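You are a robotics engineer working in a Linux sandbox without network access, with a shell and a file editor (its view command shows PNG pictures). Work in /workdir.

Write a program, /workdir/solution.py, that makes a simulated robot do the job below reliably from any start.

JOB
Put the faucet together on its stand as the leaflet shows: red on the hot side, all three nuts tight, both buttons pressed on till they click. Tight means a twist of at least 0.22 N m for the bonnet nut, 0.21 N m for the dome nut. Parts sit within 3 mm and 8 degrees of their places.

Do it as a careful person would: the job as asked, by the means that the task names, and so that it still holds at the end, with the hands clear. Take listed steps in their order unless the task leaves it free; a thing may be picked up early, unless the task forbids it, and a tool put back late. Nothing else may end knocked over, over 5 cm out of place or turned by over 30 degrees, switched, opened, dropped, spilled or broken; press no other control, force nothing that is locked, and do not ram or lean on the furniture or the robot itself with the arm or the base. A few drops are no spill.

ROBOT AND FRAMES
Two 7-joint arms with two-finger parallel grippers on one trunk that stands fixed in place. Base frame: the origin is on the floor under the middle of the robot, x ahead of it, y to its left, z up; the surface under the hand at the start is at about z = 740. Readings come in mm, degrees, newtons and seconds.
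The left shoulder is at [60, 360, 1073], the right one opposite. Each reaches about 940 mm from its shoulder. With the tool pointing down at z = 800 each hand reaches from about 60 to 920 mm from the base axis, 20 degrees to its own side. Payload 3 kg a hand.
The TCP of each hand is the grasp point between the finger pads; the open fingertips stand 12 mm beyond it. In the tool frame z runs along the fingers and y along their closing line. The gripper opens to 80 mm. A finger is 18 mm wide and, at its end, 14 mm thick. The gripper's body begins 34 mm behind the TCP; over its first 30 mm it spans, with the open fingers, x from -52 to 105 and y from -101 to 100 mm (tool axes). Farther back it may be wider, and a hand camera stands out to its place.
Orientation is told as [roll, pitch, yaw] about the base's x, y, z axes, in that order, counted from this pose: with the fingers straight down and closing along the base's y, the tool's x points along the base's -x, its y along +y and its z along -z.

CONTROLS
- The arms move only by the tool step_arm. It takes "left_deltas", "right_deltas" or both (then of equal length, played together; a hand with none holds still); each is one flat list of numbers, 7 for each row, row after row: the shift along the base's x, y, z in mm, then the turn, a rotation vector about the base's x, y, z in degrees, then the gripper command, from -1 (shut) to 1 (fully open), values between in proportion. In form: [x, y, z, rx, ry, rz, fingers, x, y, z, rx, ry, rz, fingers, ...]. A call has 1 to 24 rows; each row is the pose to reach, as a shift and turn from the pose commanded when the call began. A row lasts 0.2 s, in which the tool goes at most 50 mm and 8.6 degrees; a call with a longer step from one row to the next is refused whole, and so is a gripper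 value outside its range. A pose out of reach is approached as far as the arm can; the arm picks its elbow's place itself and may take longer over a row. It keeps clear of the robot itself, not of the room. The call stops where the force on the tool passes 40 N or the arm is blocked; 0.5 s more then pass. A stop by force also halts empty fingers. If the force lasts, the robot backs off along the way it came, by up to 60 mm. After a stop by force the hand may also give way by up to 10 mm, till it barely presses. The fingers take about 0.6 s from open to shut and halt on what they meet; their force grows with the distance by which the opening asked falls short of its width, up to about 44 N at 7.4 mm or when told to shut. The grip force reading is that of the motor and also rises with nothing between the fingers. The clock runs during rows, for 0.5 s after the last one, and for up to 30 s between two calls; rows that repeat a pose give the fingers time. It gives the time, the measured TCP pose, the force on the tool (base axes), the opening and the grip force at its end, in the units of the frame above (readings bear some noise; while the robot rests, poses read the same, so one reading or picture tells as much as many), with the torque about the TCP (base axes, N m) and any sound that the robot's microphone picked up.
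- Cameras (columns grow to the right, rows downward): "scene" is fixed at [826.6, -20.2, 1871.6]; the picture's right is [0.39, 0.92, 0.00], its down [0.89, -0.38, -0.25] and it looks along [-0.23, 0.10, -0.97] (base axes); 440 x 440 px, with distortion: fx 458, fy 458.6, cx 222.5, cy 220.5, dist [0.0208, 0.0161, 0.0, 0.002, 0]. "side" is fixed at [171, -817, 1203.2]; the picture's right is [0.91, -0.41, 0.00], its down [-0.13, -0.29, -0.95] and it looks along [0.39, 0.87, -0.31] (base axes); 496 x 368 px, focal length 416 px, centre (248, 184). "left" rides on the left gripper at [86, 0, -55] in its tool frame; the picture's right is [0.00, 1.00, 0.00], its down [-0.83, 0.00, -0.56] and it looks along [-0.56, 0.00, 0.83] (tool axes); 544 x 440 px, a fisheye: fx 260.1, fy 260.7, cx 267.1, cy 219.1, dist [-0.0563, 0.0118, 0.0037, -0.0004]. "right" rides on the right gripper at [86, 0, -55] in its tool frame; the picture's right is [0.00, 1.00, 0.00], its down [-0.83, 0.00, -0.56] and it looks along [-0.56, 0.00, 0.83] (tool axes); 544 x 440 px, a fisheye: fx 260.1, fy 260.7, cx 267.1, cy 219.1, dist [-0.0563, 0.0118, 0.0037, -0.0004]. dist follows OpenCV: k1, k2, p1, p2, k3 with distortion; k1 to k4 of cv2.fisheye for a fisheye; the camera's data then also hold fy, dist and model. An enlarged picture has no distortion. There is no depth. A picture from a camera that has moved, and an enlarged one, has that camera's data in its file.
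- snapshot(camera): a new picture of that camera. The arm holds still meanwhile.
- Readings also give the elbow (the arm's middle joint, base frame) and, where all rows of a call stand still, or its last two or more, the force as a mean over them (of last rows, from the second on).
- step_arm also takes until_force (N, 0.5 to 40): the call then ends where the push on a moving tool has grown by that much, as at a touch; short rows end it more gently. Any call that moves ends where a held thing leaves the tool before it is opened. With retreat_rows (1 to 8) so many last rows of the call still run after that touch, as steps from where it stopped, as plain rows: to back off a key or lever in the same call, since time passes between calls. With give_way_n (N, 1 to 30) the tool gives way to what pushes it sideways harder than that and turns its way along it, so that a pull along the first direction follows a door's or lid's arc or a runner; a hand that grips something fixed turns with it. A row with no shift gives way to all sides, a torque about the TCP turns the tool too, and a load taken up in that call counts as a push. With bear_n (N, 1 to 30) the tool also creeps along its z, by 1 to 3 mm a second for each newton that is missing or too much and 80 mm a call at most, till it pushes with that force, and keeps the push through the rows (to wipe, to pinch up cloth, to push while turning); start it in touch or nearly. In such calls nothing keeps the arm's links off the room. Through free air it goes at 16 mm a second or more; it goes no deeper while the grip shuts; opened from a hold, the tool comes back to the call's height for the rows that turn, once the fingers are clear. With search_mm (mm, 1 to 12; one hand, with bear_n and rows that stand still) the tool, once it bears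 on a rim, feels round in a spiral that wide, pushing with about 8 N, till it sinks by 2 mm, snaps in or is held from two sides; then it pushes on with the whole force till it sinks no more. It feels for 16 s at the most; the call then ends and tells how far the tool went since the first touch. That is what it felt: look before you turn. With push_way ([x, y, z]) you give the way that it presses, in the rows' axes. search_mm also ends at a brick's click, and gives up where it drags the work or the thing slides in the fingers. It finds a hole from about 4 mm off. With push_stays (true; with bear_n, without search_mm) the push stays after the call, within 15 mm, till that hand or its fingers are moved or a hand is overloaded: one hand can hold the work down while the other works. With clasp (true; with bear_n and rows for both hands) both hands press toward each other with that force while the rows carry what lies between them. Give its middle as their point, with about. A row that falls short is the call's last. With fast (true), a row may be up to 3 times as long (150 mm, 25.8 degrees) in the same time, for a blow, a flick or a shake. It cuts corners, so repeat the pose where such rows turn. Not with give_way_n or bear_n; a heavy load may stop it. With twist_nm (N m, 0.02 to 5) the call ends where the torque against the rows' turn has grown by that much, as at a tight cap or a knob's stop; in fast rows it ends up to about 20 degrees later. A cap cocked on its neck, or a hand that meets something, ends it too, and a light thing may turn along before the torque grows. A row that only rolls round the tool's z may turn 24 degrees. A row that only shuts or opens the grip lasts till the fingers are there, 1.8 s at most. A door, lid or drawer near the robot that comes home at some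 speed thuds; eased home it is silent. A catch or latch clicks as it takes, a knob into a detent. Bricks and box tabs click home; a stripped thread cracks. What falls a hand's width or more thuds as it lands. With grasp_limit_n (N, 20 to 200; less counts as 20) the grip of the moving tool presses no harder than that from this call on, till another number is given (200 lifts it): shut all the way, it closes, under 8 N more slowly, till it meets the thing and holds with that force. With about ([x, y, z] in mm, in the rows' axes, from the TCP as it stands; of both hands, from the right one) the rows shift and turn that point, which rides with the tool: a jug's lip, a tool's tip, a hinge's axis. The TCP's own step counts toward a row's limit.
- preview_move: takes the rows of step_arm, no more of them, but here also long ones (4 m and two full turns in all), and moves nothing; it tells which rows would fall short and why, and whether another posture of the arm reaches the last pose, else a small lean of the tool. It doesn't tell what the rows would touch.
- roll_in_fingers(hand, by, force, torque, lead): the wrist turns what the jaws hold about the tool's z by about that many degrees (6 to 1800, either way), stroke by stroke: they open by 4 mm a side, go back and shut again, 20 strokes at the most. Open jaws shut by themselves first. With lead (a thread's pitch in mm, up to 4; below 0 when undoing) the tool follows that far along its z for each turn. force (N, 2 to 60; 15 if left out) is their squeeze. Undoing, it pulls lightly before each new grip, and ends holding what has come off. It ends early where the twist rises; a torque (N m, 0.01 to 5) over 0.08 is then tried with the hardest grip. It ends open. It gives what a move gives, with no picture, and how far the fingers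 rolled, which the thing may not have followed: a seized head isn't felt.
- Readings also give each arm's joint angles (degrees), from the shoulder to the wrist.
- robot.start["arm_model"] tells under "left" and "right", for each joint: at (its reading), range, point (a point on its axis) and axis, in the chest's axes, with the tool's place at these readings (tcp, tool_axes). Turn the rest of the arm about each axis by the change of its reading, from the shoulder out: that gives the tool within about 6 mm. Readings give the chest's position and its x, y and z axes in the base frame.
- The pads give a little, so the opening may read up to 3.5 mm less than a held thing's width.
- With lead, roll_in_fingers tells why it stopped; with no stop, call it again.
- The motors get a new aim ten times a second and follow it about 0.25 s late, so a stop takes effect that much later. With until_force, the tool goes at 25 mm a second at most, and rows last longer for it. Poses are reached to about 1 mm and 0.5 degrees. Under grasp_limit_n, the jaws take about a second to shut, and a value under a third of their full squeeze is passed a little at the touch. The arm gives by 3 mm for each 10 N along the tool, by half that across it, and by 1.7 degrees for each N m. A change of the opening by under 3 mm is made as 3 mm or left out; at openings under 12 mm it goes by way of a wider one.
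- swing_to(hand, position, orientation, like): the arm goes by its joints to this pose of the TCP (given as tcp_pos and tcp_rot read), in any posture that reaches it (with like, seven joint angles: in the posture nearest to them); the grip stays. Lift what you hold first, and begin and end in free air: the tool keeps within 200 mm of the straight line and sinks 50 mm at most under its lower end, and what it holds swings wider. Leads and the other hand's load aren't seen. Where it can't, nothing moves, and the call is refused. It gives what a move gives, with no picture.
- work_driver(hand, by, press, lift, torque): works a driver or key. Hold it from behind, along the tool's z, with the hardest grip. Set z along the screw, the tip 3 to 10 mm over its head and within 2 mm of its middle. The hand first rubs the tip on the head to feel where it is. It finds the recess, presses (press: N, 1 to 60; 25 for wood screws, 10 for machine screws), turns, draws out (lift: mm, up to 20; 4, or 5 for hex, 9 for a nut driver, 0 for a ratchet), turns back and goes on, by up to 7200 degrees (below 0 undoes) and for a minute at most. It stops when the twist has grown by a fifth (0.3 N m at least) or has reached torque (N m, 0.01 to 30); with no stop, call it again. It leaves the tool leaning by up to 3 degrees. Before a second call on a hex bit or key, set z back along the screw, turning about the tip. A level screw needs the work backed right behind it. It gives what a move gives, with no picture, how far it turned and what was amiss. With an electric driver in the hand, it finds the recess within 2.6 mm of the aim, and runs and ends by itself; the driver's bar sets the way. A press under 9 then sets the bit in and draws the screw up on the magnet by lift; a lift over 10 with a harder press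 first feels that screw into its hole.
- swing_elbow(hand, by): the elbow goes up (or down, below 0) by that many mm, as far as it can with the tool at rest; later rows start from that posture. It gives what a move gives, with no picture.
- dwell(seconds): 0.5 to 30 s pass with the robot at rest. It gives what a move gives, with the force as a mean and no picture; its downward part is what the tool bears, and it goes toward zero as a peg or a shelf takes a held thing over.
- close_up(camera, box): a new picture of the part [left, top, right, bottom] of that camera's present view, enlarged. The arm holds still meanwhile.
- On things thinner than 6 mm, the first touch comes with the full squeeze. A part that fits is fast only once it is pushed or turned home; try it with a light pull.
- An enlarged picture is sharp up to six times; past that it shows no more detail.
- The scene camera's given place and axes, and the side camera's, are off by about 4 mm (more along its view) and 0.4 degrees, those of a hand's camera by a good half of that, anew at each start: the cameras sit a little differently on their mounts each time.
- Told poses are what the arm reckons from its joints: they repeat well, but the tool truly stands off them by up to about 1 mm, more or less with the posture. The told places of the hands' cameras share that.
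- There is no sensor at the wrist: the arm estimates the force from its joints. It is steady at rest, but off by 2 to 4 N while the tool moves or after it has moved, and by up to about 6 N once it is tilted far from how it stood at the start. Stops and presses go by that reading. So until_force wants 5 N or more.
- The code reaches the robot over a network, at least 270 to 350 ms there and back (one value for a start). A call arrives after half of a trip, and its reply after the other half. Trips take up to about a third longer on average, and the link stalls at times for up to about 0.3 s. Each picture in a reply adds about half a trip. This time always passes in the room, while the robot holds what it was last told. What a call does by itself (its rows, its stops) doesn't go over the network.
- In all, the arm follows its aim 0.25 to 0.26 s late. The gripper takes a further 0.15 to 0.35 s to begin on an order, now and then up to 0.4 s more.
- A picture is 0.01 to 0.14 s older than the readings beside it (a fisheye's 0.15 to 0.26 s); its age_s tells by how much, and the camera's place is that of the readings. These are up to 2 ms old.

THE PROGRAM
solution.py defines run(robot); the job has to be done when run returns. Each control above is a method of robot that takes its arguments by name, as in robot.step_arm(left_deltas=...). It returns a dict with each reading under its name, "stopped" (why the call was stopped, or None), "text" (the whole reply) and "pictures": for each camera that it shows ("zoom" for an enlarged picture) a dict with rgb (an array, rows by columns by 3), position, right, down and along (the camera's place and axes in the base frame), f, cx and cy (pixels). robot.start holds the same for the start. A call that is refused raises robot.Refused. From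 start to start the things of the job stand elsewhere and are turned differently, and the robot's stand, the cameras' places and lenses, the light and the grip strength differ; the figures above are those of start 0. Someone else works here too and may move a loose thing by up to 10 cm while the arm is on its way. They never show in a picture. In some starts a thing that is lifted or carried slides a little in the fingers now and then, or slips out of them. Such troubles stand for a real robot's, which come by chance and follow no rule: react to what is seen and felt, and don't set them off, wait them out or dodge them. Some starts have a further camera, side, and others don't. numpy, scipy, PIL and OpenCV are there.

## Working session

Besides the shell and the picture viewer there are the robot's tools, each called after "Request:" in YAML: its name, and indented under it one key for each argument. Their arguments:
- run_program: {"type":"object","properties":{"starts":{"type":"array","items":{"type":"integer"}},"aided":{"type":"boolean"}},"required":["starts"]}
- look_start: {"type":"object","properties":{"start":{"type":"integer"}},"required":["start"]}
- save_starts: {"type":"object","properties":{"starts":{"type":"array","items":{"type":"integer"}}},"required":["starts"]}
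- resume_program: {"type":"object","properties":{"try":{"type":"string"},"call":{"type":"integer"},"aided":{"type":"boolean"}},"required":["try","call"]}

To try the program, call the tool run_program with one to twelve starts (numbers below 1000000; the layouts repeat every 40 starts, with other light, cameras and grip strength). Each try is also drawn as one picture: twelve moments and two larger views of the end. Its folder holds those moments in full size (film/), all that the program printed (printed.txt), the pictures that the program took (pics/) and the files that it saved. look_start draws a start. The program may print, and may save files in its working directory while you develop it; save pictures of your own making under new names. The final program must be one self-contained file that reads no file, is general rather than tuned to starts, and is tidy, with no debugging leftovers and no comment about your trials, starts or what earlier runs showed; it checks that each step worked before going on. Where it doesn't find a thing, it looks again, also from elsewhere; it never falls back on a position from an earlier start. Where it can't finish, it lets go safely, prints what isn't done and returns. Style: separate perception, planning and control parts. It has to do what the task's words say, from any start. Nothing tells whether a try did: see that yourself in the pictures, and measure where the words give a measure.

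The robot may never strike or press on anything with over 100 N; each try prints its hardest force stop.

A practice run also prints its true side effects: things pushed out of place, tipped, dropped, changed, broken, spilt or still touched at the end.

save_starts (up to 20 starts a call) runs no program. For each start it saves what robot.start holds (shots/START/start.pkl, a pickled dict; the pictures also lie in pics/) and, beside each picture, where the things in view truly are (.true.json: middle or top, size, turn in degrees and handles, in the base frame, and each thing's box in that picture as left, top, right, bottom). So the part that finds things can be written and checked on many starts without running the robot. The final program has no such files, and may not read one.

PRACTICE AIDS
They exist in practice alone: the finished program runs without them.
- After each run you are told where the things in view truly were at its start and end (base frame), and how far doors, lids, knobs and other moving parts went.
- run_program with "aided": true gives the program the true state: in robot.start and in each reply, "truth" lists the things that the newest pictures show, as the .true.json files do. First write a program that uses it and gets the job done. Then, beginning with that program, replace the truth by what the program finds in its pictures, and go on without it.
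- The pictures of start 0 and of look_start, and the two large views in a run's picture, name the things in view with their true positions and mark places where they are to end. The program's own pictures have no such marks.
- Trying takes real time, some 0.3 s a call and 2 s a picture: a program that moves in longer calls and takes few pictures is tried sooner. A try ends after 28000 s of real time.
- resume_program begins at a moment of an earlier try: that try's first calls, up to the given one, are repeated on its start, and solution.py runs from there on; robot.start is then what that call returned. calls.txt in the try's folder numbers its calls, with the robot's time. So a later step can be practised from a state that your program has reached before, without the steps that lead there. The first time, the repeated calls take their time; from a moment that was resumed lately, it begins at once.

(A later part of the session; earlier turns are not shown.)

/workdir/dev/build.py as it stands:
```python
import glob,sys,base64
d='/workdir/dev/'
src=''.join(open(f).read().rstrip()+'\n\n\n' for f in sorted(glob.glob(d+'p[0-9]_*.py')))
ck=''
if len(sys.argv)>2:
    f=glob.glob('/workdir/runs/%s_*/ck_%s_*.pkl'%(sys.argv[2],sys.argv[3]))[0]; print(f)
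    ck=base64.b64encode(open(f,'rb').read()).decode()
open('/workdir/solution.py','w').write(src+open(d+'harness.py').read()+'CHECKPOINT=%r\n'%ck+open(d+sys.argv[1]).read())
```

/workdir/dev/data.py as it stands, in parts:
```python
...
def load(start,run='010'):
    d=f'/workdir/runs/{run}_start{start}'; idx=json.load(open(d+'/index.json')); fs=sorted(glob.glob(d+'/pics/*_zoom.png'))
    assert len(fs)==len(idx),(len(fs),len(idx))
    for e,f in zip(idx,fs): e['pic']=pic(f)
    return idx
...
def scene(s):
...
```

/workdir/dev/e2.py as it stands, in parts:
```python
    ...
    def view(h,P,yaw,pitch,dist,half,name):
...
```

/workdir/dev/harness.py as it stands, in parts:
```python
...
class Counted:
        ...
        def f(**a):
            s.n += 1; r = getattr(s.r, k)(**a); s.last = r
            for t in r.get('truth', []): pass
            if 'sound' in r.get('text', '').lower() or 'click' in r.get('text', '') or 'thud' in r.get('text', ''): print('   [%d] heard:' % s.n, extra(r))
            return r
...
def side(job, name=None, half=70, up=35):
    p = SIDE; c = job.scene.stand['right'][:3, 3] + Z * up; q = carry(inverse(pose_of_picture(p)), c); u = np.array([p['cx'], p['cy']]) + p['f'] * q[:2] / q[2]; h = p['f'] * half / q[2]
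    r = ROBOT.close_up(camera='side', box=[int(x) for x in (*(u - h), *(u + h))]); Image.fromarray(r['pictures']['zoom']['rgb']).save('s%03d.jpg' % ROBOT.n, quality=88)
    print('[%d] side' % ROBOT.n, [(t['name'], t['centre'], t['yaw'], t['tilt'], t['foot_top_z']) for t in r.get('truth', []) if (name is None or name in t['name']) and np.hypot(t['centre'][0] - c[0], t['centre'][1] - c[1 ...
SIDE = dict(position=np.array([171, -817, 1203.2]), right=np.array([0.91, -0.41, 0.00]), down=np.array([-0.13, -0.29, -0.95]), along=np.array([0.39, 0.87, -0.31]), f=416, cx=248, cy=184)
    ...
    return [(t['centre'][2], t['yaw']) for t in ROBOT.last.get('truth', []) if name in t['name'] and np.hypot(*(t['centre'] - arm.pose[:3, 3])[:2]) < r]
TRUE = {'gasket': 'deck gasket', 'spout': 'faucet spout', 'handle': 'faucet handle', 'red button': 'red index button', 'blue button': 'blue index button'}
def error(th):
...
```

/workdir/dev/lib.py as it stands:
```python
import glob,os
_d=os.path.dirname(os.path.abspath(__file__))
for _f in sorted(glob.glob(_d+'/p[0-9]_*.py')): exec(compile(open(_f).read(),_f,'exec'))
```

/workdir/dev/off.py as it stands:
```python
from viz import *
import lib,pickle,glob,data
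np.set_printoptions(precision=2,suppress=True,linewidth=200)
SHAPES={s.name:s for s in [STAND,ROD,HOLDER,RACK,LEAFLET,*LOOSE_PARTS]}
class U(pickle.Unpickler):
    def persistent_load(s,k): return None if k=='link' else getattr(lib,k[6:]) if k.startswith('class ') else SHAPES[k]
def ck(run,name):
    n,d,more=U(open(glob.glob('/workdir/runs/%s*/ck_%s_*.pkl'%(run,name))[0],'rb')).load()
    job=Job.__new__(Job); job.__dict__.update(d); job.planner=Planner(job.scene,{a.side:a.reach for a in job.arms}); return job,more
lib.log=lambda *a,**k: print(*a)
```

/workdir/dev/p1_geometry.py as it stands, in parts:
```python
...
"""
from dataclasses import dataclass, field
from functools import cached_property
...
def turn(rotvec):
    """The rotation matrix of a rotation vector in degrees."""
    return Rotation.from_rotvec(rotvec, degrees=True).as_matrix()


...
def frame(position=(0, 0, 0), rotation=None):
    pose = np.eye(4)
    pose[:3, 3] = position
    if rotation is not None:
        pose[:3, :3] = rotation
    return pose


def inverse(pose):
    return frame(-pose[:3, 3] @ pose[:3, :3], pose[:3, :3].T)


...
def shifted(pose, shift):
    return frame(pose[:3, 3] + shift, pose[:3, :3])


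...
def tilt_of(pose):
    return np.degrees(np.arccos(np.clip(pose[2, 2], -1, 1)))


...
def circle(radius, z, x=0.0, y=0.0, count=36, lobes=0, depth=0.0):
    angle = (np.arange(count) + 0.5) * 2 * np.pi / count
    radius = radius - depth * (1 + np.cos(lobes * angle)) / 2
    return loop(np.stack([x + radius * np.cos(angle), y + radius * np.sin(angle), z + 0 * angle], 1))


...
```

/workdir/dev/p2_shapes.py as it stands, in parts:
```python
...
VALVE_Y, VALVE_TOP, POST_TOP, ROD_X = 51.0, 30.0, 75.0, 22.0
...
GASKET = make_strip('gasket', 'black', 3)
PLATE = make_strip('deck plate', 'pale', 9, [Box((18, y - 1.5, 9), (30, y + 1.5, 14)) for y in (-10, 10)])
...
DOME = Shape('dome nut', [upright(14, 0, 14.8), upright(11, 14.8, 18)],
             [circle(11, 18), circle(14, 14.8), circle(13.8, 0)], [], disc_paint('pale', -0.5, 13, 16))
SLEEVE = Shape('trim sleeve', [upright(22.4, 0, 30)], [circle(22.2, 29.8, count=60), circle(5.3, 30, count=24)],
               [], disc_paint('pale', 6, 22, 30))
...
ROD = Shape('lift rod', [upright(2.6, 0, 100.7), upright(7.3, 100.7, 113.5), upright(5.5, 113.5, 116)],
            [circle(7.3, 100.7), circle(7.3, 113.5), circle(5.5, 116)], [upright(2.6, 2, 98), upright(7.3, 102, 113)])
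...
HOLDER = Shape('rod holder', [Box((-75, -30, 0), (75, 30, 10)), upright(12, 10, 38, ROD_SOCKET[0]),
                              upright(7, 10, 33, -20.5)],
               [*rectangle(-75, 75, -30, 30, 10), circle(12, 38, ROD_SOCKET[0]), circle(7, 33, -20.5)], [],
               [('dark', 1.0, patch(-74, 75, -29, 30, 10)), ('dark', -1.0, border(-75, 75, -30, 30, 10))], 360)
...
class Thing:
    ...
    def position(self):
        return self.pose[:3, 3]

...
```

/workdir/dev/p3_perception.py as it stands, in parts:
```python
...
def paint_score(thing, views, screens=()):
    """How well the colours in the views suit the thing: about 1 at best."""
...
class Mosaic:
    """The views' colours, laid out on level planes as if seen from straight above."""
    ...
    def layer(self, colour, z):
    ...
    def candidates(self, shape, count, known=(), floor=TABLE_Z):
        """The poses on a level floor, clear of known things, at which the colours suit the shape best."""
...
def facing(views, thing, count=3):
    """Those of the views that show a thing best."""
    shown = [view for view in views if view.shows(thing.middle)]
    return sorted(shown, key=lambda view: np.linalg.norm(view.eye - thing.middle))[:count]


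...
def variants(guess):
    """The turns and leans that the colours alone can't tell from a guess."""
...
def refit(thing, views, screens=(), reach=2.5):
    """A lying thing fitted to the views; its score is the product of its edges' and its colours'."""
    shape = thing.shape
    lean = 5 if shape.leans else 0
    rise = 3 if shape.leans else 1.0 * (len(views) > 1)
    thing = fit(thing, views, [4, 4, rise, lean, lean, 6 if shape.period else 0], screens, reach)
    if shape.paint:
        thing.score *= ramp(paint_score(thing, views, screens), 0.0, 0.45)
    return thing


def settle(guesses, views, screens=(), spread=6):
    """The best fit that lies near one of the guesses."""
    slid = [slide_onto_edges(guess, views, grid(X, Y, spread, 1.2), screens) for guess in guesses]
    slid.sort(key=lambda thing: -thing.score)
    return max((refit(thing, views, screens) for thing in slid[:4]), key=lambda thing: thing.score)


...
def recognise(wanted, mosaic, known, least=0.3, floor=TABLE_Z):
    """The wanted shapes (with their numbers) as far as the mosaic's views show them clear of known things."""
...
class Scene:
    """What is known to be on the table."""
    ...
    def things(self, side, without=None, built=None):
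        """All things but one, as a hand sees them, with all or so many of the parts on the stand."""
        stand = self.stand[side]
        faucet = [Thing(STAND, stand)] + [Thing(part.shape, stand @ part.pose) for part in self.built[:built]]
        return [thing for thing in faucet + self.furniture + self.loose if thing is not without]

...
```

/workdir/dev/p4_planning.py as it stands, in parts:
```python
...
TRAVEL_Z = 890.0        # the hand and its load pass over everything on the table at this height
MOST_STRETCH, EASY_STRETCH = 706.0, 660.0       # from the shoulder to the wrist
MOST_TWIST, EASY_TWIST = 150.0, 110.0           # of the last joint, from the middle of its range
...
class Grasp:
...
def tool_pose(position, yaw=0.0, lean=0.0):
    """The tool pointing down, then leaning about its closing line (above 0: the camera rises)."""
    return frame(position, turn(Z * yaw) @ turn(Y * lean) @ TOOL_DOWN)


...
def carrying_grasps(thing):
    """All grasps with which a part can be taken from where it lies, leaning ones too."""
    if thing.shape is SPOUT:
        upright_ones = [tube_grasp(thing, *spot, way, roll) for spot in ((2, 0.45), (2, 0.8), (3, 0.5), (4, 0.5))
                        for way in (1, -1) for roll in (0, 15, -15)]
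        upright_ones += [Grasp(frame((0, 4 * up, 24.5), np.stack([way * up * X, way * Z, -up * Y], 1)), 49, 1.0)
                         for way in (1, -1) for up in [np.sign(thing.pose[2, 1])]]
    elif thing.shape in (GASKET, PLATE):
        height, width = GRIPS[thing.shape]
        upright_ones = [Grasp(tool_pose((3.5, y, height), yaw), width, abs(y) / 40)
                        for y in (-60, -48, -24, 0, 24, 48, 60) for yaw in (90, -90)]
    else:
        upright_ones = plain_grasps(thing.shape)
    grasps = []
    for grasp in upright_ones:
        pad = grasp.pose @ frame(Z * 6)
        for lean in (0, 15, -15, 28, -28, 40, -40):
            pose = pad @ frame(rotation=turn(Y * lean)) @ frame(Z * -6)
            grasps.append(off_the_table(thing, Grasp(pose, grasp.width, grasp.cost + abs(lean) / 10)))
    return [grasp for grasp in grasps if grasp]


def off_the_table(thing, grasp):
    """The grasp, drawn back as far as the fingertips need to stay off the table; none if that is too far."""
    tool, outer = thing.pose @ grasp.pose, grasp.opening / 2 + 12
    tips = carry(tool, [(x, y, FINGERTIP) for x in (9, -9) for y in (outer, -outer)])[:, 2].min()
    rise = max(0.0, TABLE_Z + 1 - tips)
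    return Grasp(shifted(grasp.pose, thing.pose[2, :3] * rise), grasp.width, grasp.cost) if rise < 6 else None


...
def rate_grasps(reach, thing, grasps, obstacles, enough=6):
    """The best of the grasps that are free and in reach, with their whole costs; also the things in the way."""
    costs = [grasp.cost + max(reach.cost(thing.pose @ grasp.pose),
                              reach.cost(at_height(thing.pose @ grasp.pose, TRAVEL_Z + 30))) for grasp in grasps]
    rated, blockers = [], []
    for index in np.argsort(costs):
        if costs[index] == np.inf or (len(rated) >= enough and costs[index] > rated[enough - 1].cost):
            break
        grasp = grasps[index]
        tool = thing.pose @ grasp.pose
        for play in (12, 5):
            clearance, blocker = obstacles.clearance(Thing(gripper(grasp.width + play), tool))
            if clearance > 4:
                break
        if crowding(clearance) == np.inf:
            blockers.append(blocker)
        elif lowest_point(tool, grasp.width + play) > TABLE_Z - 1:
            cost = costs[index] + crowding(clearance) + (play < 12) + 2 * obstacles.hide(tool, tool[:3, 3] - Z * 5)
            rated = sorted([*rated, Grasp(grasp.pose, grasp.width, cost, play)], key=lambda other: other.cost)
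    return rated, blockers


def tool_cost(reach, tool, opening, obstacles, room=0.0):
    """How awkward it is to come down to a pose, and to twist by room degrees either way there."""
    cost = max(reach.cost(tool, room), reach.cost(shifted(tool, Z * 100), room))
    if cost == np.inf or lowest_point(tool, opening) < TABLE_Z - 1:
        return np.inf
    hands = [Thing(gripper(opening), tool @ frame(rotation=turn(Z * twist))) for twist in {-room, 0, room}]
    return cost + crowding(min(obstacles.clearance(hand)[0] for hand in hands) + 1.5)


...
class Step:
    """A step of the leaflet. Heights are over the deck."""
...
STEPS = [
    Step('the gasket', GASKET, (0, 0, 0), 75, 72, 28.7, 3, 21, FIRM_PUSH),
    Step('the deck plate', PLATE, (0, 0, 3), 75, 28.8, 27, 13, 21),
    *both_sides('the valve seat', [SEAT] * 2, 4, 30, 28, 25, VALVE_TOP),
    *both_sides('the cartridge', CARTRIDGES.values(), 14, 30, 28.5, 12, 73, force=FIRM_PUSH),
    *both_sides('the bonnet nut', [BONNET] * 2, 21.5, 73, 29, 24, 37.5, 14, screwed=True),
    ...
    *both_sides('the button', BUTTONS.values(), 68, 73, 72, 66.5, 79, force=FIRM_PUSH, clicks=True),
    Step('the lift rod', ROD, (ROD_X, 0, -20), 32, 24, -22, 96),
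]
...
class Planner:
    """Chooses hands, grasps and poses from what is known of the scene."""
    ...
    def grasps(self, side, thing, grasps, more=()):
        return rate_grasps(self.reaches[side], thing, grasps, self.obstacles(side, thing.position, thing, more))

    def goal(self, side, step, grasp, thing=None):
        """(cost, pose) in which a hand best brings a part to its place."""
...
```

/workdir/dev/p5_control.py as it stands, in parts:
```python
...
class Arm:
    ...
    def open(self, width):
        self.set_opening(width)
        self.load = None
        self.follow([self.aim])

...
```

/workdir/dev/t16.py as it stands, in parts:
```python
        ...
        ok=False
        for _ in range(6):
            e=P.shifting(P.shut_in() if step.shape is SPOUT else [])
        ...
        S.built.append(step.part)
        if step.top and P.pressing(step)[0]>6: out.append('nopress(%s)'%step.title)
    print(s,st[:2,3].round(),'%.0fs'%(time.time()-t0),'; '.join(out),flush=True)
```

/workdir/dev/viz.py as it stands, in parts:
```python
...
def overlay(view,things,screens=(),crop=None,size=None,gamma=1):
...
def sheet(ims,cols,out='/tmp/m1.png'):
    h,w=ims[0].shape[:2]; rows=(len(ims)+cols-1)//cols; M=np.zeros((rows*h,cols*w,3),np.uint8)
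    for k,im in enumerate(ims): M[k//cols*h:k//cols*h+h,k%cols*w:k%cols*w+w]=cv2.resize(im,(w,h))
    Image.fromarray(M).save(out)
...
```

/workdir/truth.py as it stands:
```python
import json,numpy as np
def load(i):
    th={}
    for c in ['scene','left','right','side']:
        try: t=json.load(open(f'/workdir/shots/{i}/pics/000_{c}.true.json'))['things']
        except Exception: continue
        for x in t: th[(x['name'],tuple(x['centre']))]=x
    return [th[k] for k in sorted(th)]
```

View /tmp/m1.png

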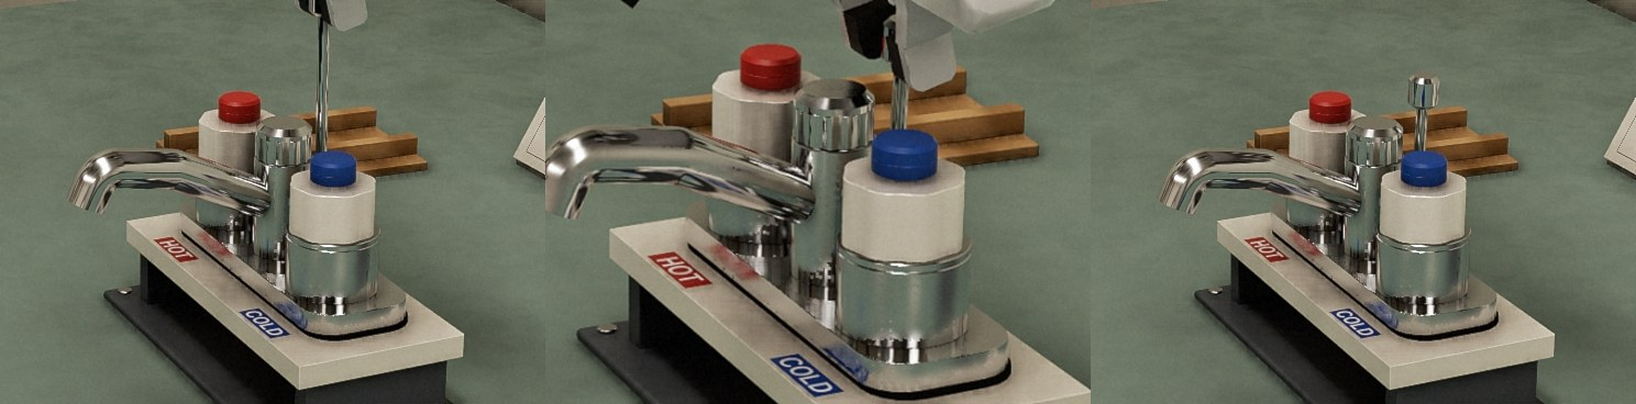

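View /workdir/runs/037_start0/film.png

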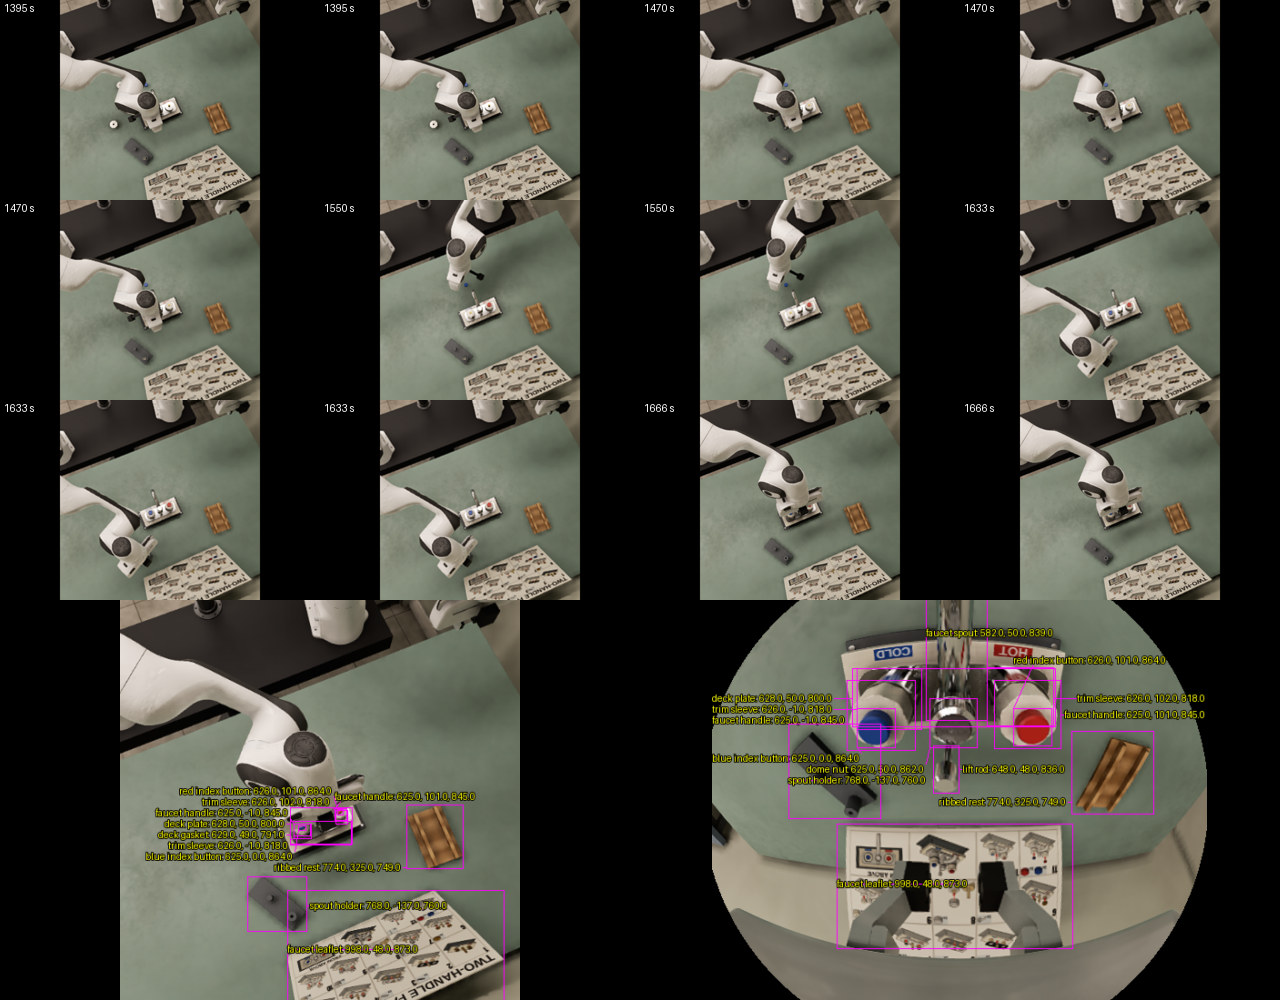

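```bash
cd /workdir/dev; python - <<'E'
p='p4_planning.py'; s=open(p).read()
s=s.replace("Step('the lift rod', ROD, (ROD_X, 0, -20), 32, 24, -22, 96)","Step('the lift rod', ROD, (ROD_X, 0, -12), 32, -8, -14, 104)")
open(p,'w').write(s)
import sys; sys.path.insert(0,'/workdir'); import truth,numpy as np
print([(i,t['foot_top_z'],t['tilt']) for i in range(20) for t in truth.load(i) if t['name']=='faucet spout' and t['centre'][2]>755])
print([(i,t['name'],t['tilt']) for i in range(20) for t in truth.load(i) if t['tilt']>3 and t['name'] not in('faucet spout','deck plate')])
E
sed -i 's/if step.top and P.pressing(step)\[0\]>6/if P.pressing(step)[0]>8 or step.screwed and P.screwing(step)[0]>9/' t16.py; sed -i "s/for _ in range(6):/for _ in range(5):/" t16.py
(python t16.py 0 4 5 9 11 > /tmp/a.txt 2>&1 & python t16.py 14 16 17 18 19 > /tmp/b.txt 2>&1; wait; cat /tmp/a.txt /tmp/b.txt | cut -c1-700)
```

```text
[(18, [737.0, 782.0], 90)]
[]
0 [624.  50.] 40s nopress(the valve seat on the cold side); shift(bonnet nut l c5.1 y-5 l15 ->[390. 140.]); shift(red button l c3.6 y-30 l0 ->[490. -60.]); shift(dome nut l c1.7 y-15 l0 ->[390. 120.]); shift(spout l c3.5 y-124 l8 ->[ 383. -208.])
4 [626. -50.] 17s FAIL the deck plate; hard(valve seat r c12.1 y165 l0); hard(spout r c8.2 y-75 l0); shift(trim sleeve r c7.1 y-0 l28 ->[390.   0.])
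5 [625.   0.] 23s shift(valve seat l c1.7 y-30 l0 ->[390.  60.]); shift(valve seat l c1.4 y-90 l0 ->[450.  60.]); shift(valve seat l c1.4 y-90 l0 ->[390.  60.]); shift(valve seat l c1.4 y-90 l0 ->[450.  60.]); shift(valve seat l c1.4 y-90 l0 ->[390.  60.]); FAIL the valve seat on the cold side; nopress(the valve seat on the cold side); shift(red cartridge l c6.9 y-15 l28 ->[390.  60.]); shift(spout r c1.6 y81 l2 ->[ 439. -200.]); shift(red button r c5.5 y-0 l28 ->[390.  60.])
9 [ 626. -100.] 20s shift(gasket l c2.9 y-88 l0 ->[388. 318.]); shift(deck plate l c4.4 y4 l5 ->[387. 319.]); shift(red cartridge r c4.8 y45 l28 ->[390.  40.]); shift(valve seat r c7.2 y30 l28 ->[ 390. -140.]); shift(handle r c4.0 y25 l15 ->[390.  60.]); hard(spout l c8.2 y15 l4); shift(blue button r c3.8 y0 l15 ->[390.   0.])
11 [625.  -0.] 19s shift(gasket l c3.2 y-85 l0 ->[427. 299.]); shift(deck plate l c7.4 y2 l18 ->[432. 302.]); hard(deck plate r c8.5 y-30 l0); nopress(the valve seat on the hot side); shift(valve seat l c6.0 y180 l15 ->[390.   0.]); nopress(the valve seat on the cold side); shift(red cartridge l c5.6 y-30 l28 ->[390.  -0.]); hard(bonnet nut r c8.6 y-2 l0); shift(spout r c7.1 y37 l14 ->[442.  87.]); FAIL the lift rod
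14 [625.  99.] 19s shift(deck plate l c3.1 y14 l20 ->[ 387. -220.]); nopress(the valve seat on the hot side); shift(valve seat l c5.1 y-15 l15 ->[490. -20.]); nopress(the valve seat on the cold side); shift(spout r c5.0 y-10 l12 ->[439. 160.]); hard(spout l c8.2 y-52 l3)
16 [677.  49.] 19s FAIL the deck plate; nopress(the valve seat on the hot side); shift(valve seat l c5.5 y180 l15 ->[390.   0.]); hard(spout l c13.2 y-151 l3); FAIL the trim sleeve on the cold side; shift(blue button r c6.1 y30 l28 ->[390.   0.])
17 [625.  98.] 21s shift(deck plate l c4.4 y5 l8 ->[388. 278.]); shift(trim sleeve l c1.4 y-75 l0 ->[390.  60.]); shift(handle l c5.3 y-36 l28 ->[390. 180.]); hard(spout r c8.5 y-156 l3); shift(red button r c6.9 y15 l28 ->[390.   0.])
18 [626.  -0.] 18s shift(deck plate r c9.1 y70 l15 ->[392. 398.]); shift(bonnet nut l c4.1 y-24 l15 ->[390.  -0.]); shift(spout r c6.3 y24 l20 ->[439.  60.]); shift(trim sleeve r c1.9 y45 l0 ->[390.   0.]); FAIL the dome nut
19 [623. 100.] 15s shift(bonnet nut l c3.6 y-15 l15 ->[390.  -0.]); shift(spout l c4.3 y-153 l15 ->[439.  20.]); hard(spout l c8.4 y-52 l3); shift(trim sleeve r c6.3 y15 l28 ->[390.   0.]); shift(blue button r c4.1 y-0 l15 ->[390.   0.])
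```

```bash
cd /workdir/dev; sed -i 's/hands = \[Thing(gripper(opening), tool @ frame(rotation=turn(Z \* twist)))/hands = [Thing(gripper(opening), shifted(tool, Z) @ frame(rotation=turn(Z * twist)))/' p4_planning.py
cat >> off.py <<'E'
def mkscene(s):
    st,fu,lo=pickle.load(open('/workdir/dev/scenes.pkl','rb'))[s]; S=Scene(); S.stand={'left':st,'right':st}; S.furniture=[Thing(SHAPES[n],p) for n,p in fu]; S.loose=[Thing(SHAPES[n],p) for n,p in lo]
    return S,Planner(S,{a.side:a.reach for a in ck('031','cartridges')[0].arms})
def plot(S,mark=(),size=640,more=()):
    im=np.full((size,size,3),255,np.uint8); k=size/1000
    pts=[(t.skin,(255,0,0) if t in mark else (0,0,255) if t in more else None) for t in [*S.things('right'),*more]]
    for sk,c in pts:
        for p in sk[np.argsort(sk[:,2])]:
            g=int(np.clip(200-(p[2]-740)*1.6,0,200)); cv2.circle(im,(int((500-p[1])*k),int((1200-p[0])*k)),1,c or (g,g,g),-1)
    return im
E
cat > t17.py <<'E'
from off import *
ims=[]
for s,sh,nb in ((4,PLATE,1),(16,PLATE,1),(11,ROD,16),(16,SLEEVE,11),(18,DOME,9)):
    S,P=mkscene(s); S.built=[st.part for st in STEPS[:nb]]
    for st in STEPS[:nb]:
        c=[t for t in S.loose if t.shape is st.shape]; S.loose.remove(min(c,key=lambda t:t.position[0]))
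    th=[t for t in S.loose if t.shape is sh][0]; ims.append(plot(S,[th],520))
    print(s,sh.name,th.position,'tilt %.0f'%tilt_of(th.pose))
    for side in P.reaches:
        g,b=P.grasps(side,th,carrying_grasps(th)); print('  ',side,len(g),len(carrying_grasps(th)),{x.shape.name for x in b},[(round(x.cost,1),round(P.goal(side,STEPS[nb],x,th)[0],1)) for x in g[:4]])
sheet(ims,3)
E
python t17.py
```

```text
4 deck plate [821.33 122.68 750.89] tilt 7
   left 0 98 set() []
   right 0 98 set() []
16 deck plate [914.25 370.54 740.44] tilt 0
   left 0 98 set() []
   right 0 98 set() []
11 lift rod [956.34 720.39 752.  ] tilt 0
   left 0 168 set() []
   right 0 168 set() []
16 trim sleeve [884.63  22.49 736.54] tilt 0
   left 0 168 set() []
   right 0 168 set() []
18 dome nut [ 902.14 -234.51  739.58] tilt 0
   left 0 168 set() []
   right 0 168 {'trim sleeve', 'lift rod'} []
```

View /tmp/m1.png

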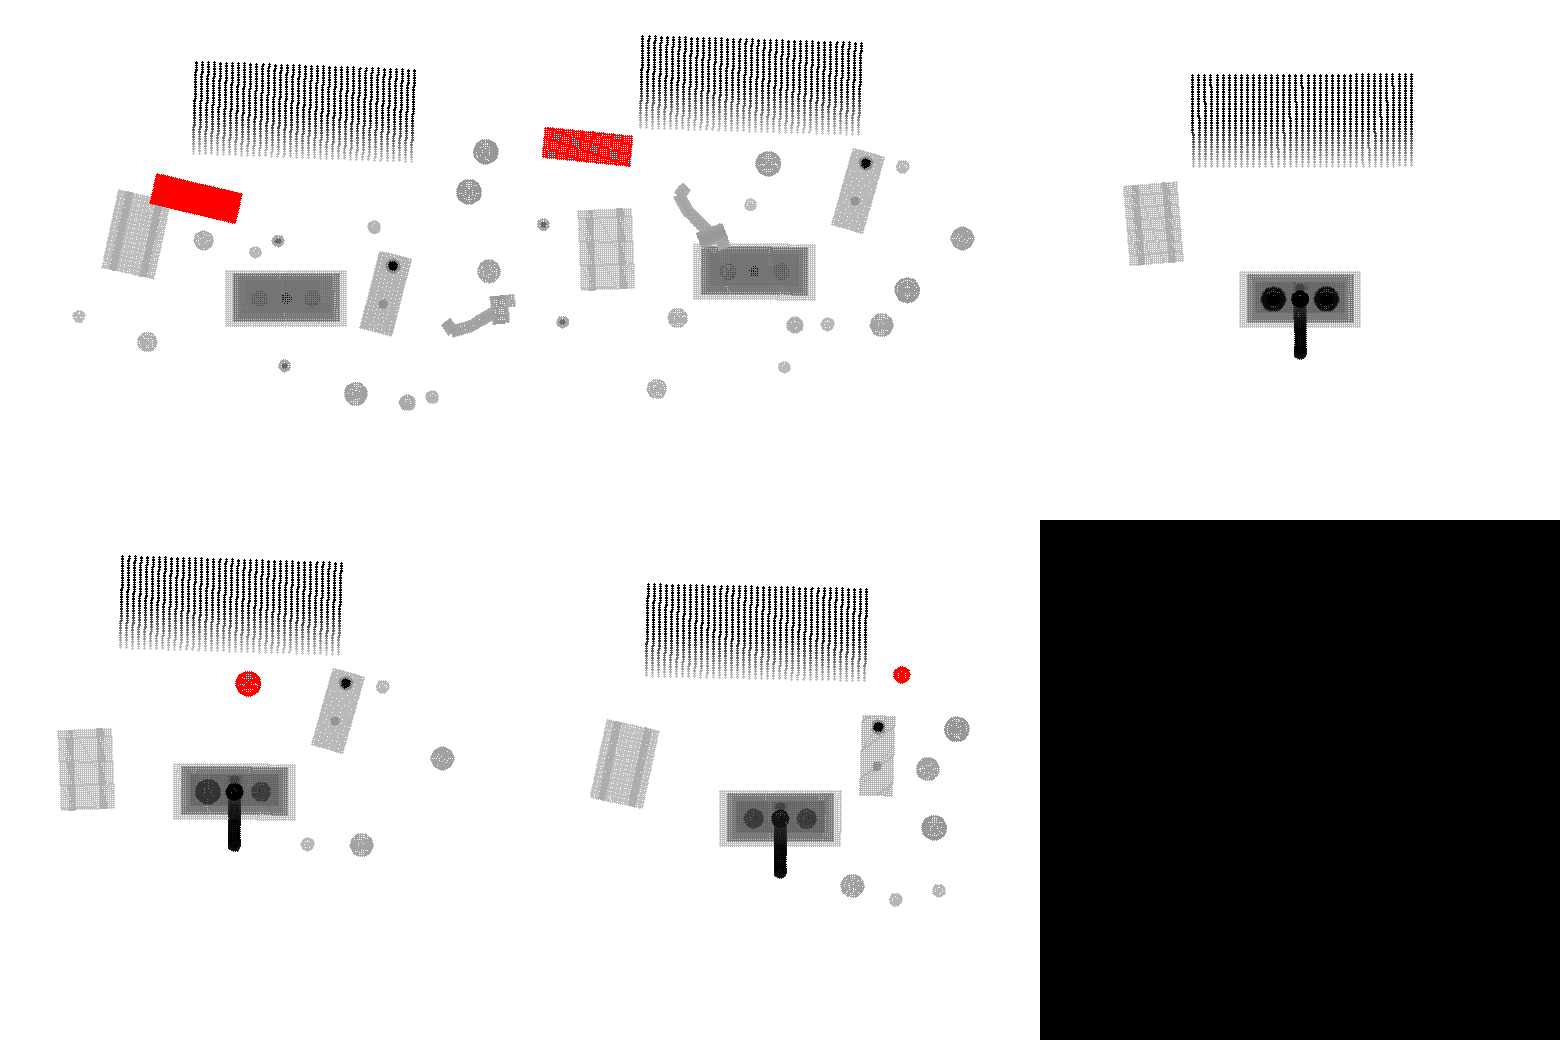

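```bash
cd /workdir; python - <<'E'
import truth,numpy as np
for i in range(20):
    out=[]
    for t in truth.load(i):
        c=np.array(t['centre']); d=min(np.linalg.norm(c-[60,s*360,1073]) for s in (1,-1))
        if d>865: out.append('%s %s %.0f'%(t['name'].split()[-1],c[:2].astype(int).tolist(),d))
    if out: print(i,'; '.join(out))
import pickle
d=pickle.load(open('/workdir/shots/0/start.pkl','rb')); m=d['arm_model']['left']; print({k:np.round(v,1).tolist() for k,v in m.items()})
print([pickle.load(open('/workdir/shots/%d/start.pkl'%i,'rb'))['chest position'] for i in (0,1,4,16,18)])
E
```

```text
0 nut [830, 103] 874
1 button [904, -385] 906
2 button [831, -105] 876
3 sleeve [873, -466] 879
4 sleeve [910, -434] 911
5 cartridge [910, 284] 906; button [881, -392] 885
9 cartridge [798, -8] 872; seat [845, -43] 908
10 spout [857, 141] 886; cartridge [905, 338] 898; sleeve [832, -41] 894
11 spout [899, -422] 900; cartridge [844, 76] 887
12 handle [920, -318] 919; rod [864, -155] 870; sleeve [812, 50] 873
13 seat [868, 135] 901
14 spout [854, -179] 875; seat [821, 102] 868
16 button [877, -234] 889; plate [918, 368] 918; rod [881, -163] 884; sleeve [881, 23] 943; seat [803, 56] 867
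17 handle [809, 31] 879; button [896, -230] 907
19 sleeve [885, -205] 898Traceback (most recent call last):
  File "<stdin>", line 9, in <module>
    return _wrapfunc(a, 'round', decimals=decimals, out=out)
    return _wrapit(obj, method, *args, **kwds)
    result = getattr(arr, method)(*args, **kwds)
numpy._core._exceptions._UFuncOutputCastingError: Cannot cast ufunc 'multiply' output from dtype('float64') to dtype('bool') with casting rule 'same_kind'
```

```bash
cd /workdir/dev; python - <<'E'
p='p4_planning.py'; s=open(p).read()
s=s.replace("MOST_STRETCH, EASY_STRETCH = 706.0, 660.0","MOST_STRETCH, EASY_STRETCH = 712.0, 660.0")
s=s.replace("""                        for y in (-60, -48, -24, 0, 24, 48, 60) for yaw in (90, -90)]
""","""                        for y in (-60, -48, -24, 0, 24, 48, 60) for yaw in (90, -90)]
        upright_ones += [Grasp(tool_pose((0, y, height + 1), yaw), 20.5, 3.0, 8.5)      # a finger in a big hole
                         for y in (72.5, -72.5) for yaw in (0, 180)]
""")
s=s.replace("""        pad = grasp.pose @ frame(Z * 6)
        for lean in (0, 15, -15, 28, -28, 40, -40):
            pose = pad @ frame(rotation=turn(Y * lean)) @ frame(Z * -6)
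            grasps.append(off_the_table(thing, Grasp(pose, grasp.width, grasp.cost + abs(lean) / 10)))
""","""        for lean in (0, 12, -12, 20, -20, 28, -28, 36, -36, 44, -44):
            pad = frame(Z * (5 + abs(lean) / 12))
            pose = grasp.pose @ frame(Z * 6, turn(Y * lean)) @ inverse(pad) if lean else grasp.pose
            grasps.append(off_the_table(thing, replace(grasp, pose=pose, cost=grasp.cost + abs(lean) / 10)))
""")
s=s.replace("return Grasp(shifted(grasp.pose, thing.pose[2, :3] * rise), grasp.width, grasp.cost) if rise < 6 else None","return replace(grasp, pose=shifted(grasp.pose, thing.pose[2, :3] * rise)) if rise < 6 else None")
s=s.replace("        for play in (12, 5):\n","        for play in (12, 5) if grasp.play == 12 else [grasp.play]:\n")
open(p,'w').write(s)
p='p1_geometry.py'; s=open(p).read()
s=s.replace("import dataclass, field","import dataclass, field, replace"); open(p,'w').write(s)
p='p3_perception.py'; s=open(p).read()
s=s.replace("    rise = 3 if shape.leans else 1.0 * (len(views) > 1)\n","    close = sum(np.linalg.norm(view.eye - thing.middle) < 250 for view in views)\n    rise = 3 if shape.leans else 1.0 * (close > 1)\n"); open(p,'w').write(s)
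E
cat > t17.py <<'E'
from off import *
idx,T,st=data.scene(11); V=[e['view'] for e in idx if e['tag']=='survey']; M=Mosaic(V); known=[st]+recognise({GASKET:1},M,[st],floor=758)
ims=[]
for g in M.candidates(HOLDER,4,known):
    vs=facing(V,g); f=settle(variants(g),vs,known); print(g.position,'%.2f'%g.score,f.position,'%.2f paint %.2f'%(f.score,paint_score(f,vs,known)),len(vs)); ims.append(overlay(vs[0],[f],crop=2,size=350))
ims.append(cv2.resize((np.dstack([M.layer('dark',745),M.layer('green',745),M.table])*255).astype(np.uint8),(350,350)))
sheet(ims,5)
E
python t17.py
```

```text
[772.68 -99.32 740.  ] 0.63 [ 773.98 -104.6   740.  ] 0.51 paint 0.58 2
[897.85 703.11 740.  ] 0.53 [901.34 720.39 740.  ] 0.89 paint 0.78 1
[ 496.89 -702.85  740.  ] 0.49 [ 491.7  -707.85  740.  ] 0.21 paint 0.42 1
[659.65 701.89 740.  ] 0.49 [655.28 719.63 740.  ] 0.87 paint 0.71 1
```

View /tmp/m1.png

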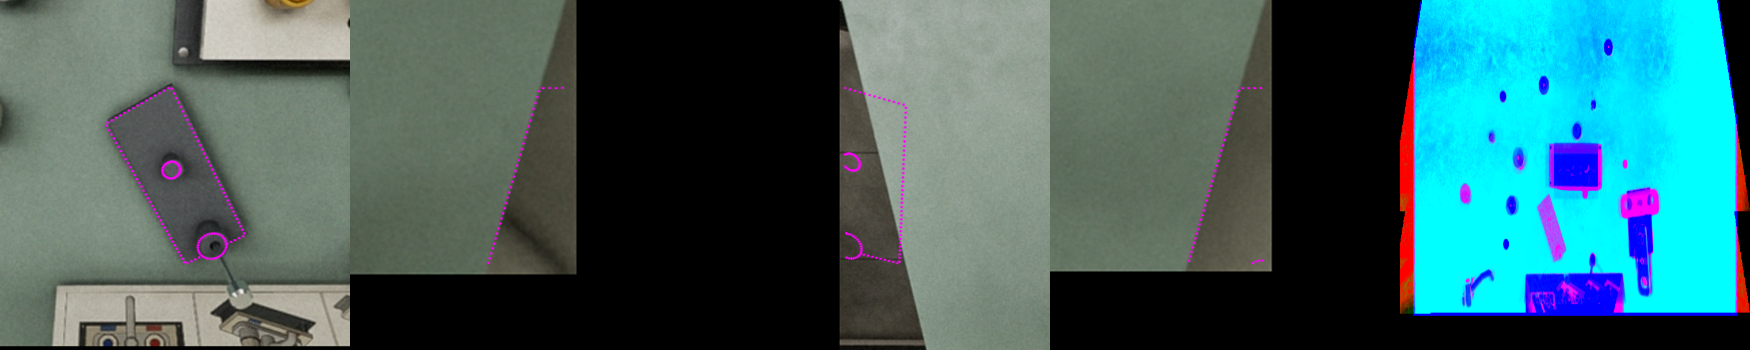

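```bash
cd /workdir/dev; wc -l p*.py harness.py build.py
```

```text
  169 p1_geometry.py
  197 p2_shapes.py
  420 p3_perception.py
  403 p4_planning.py
  181 p5_control.py
  387 p6_job.py
   88 harness.py
    8 build.py
 1853 total
```

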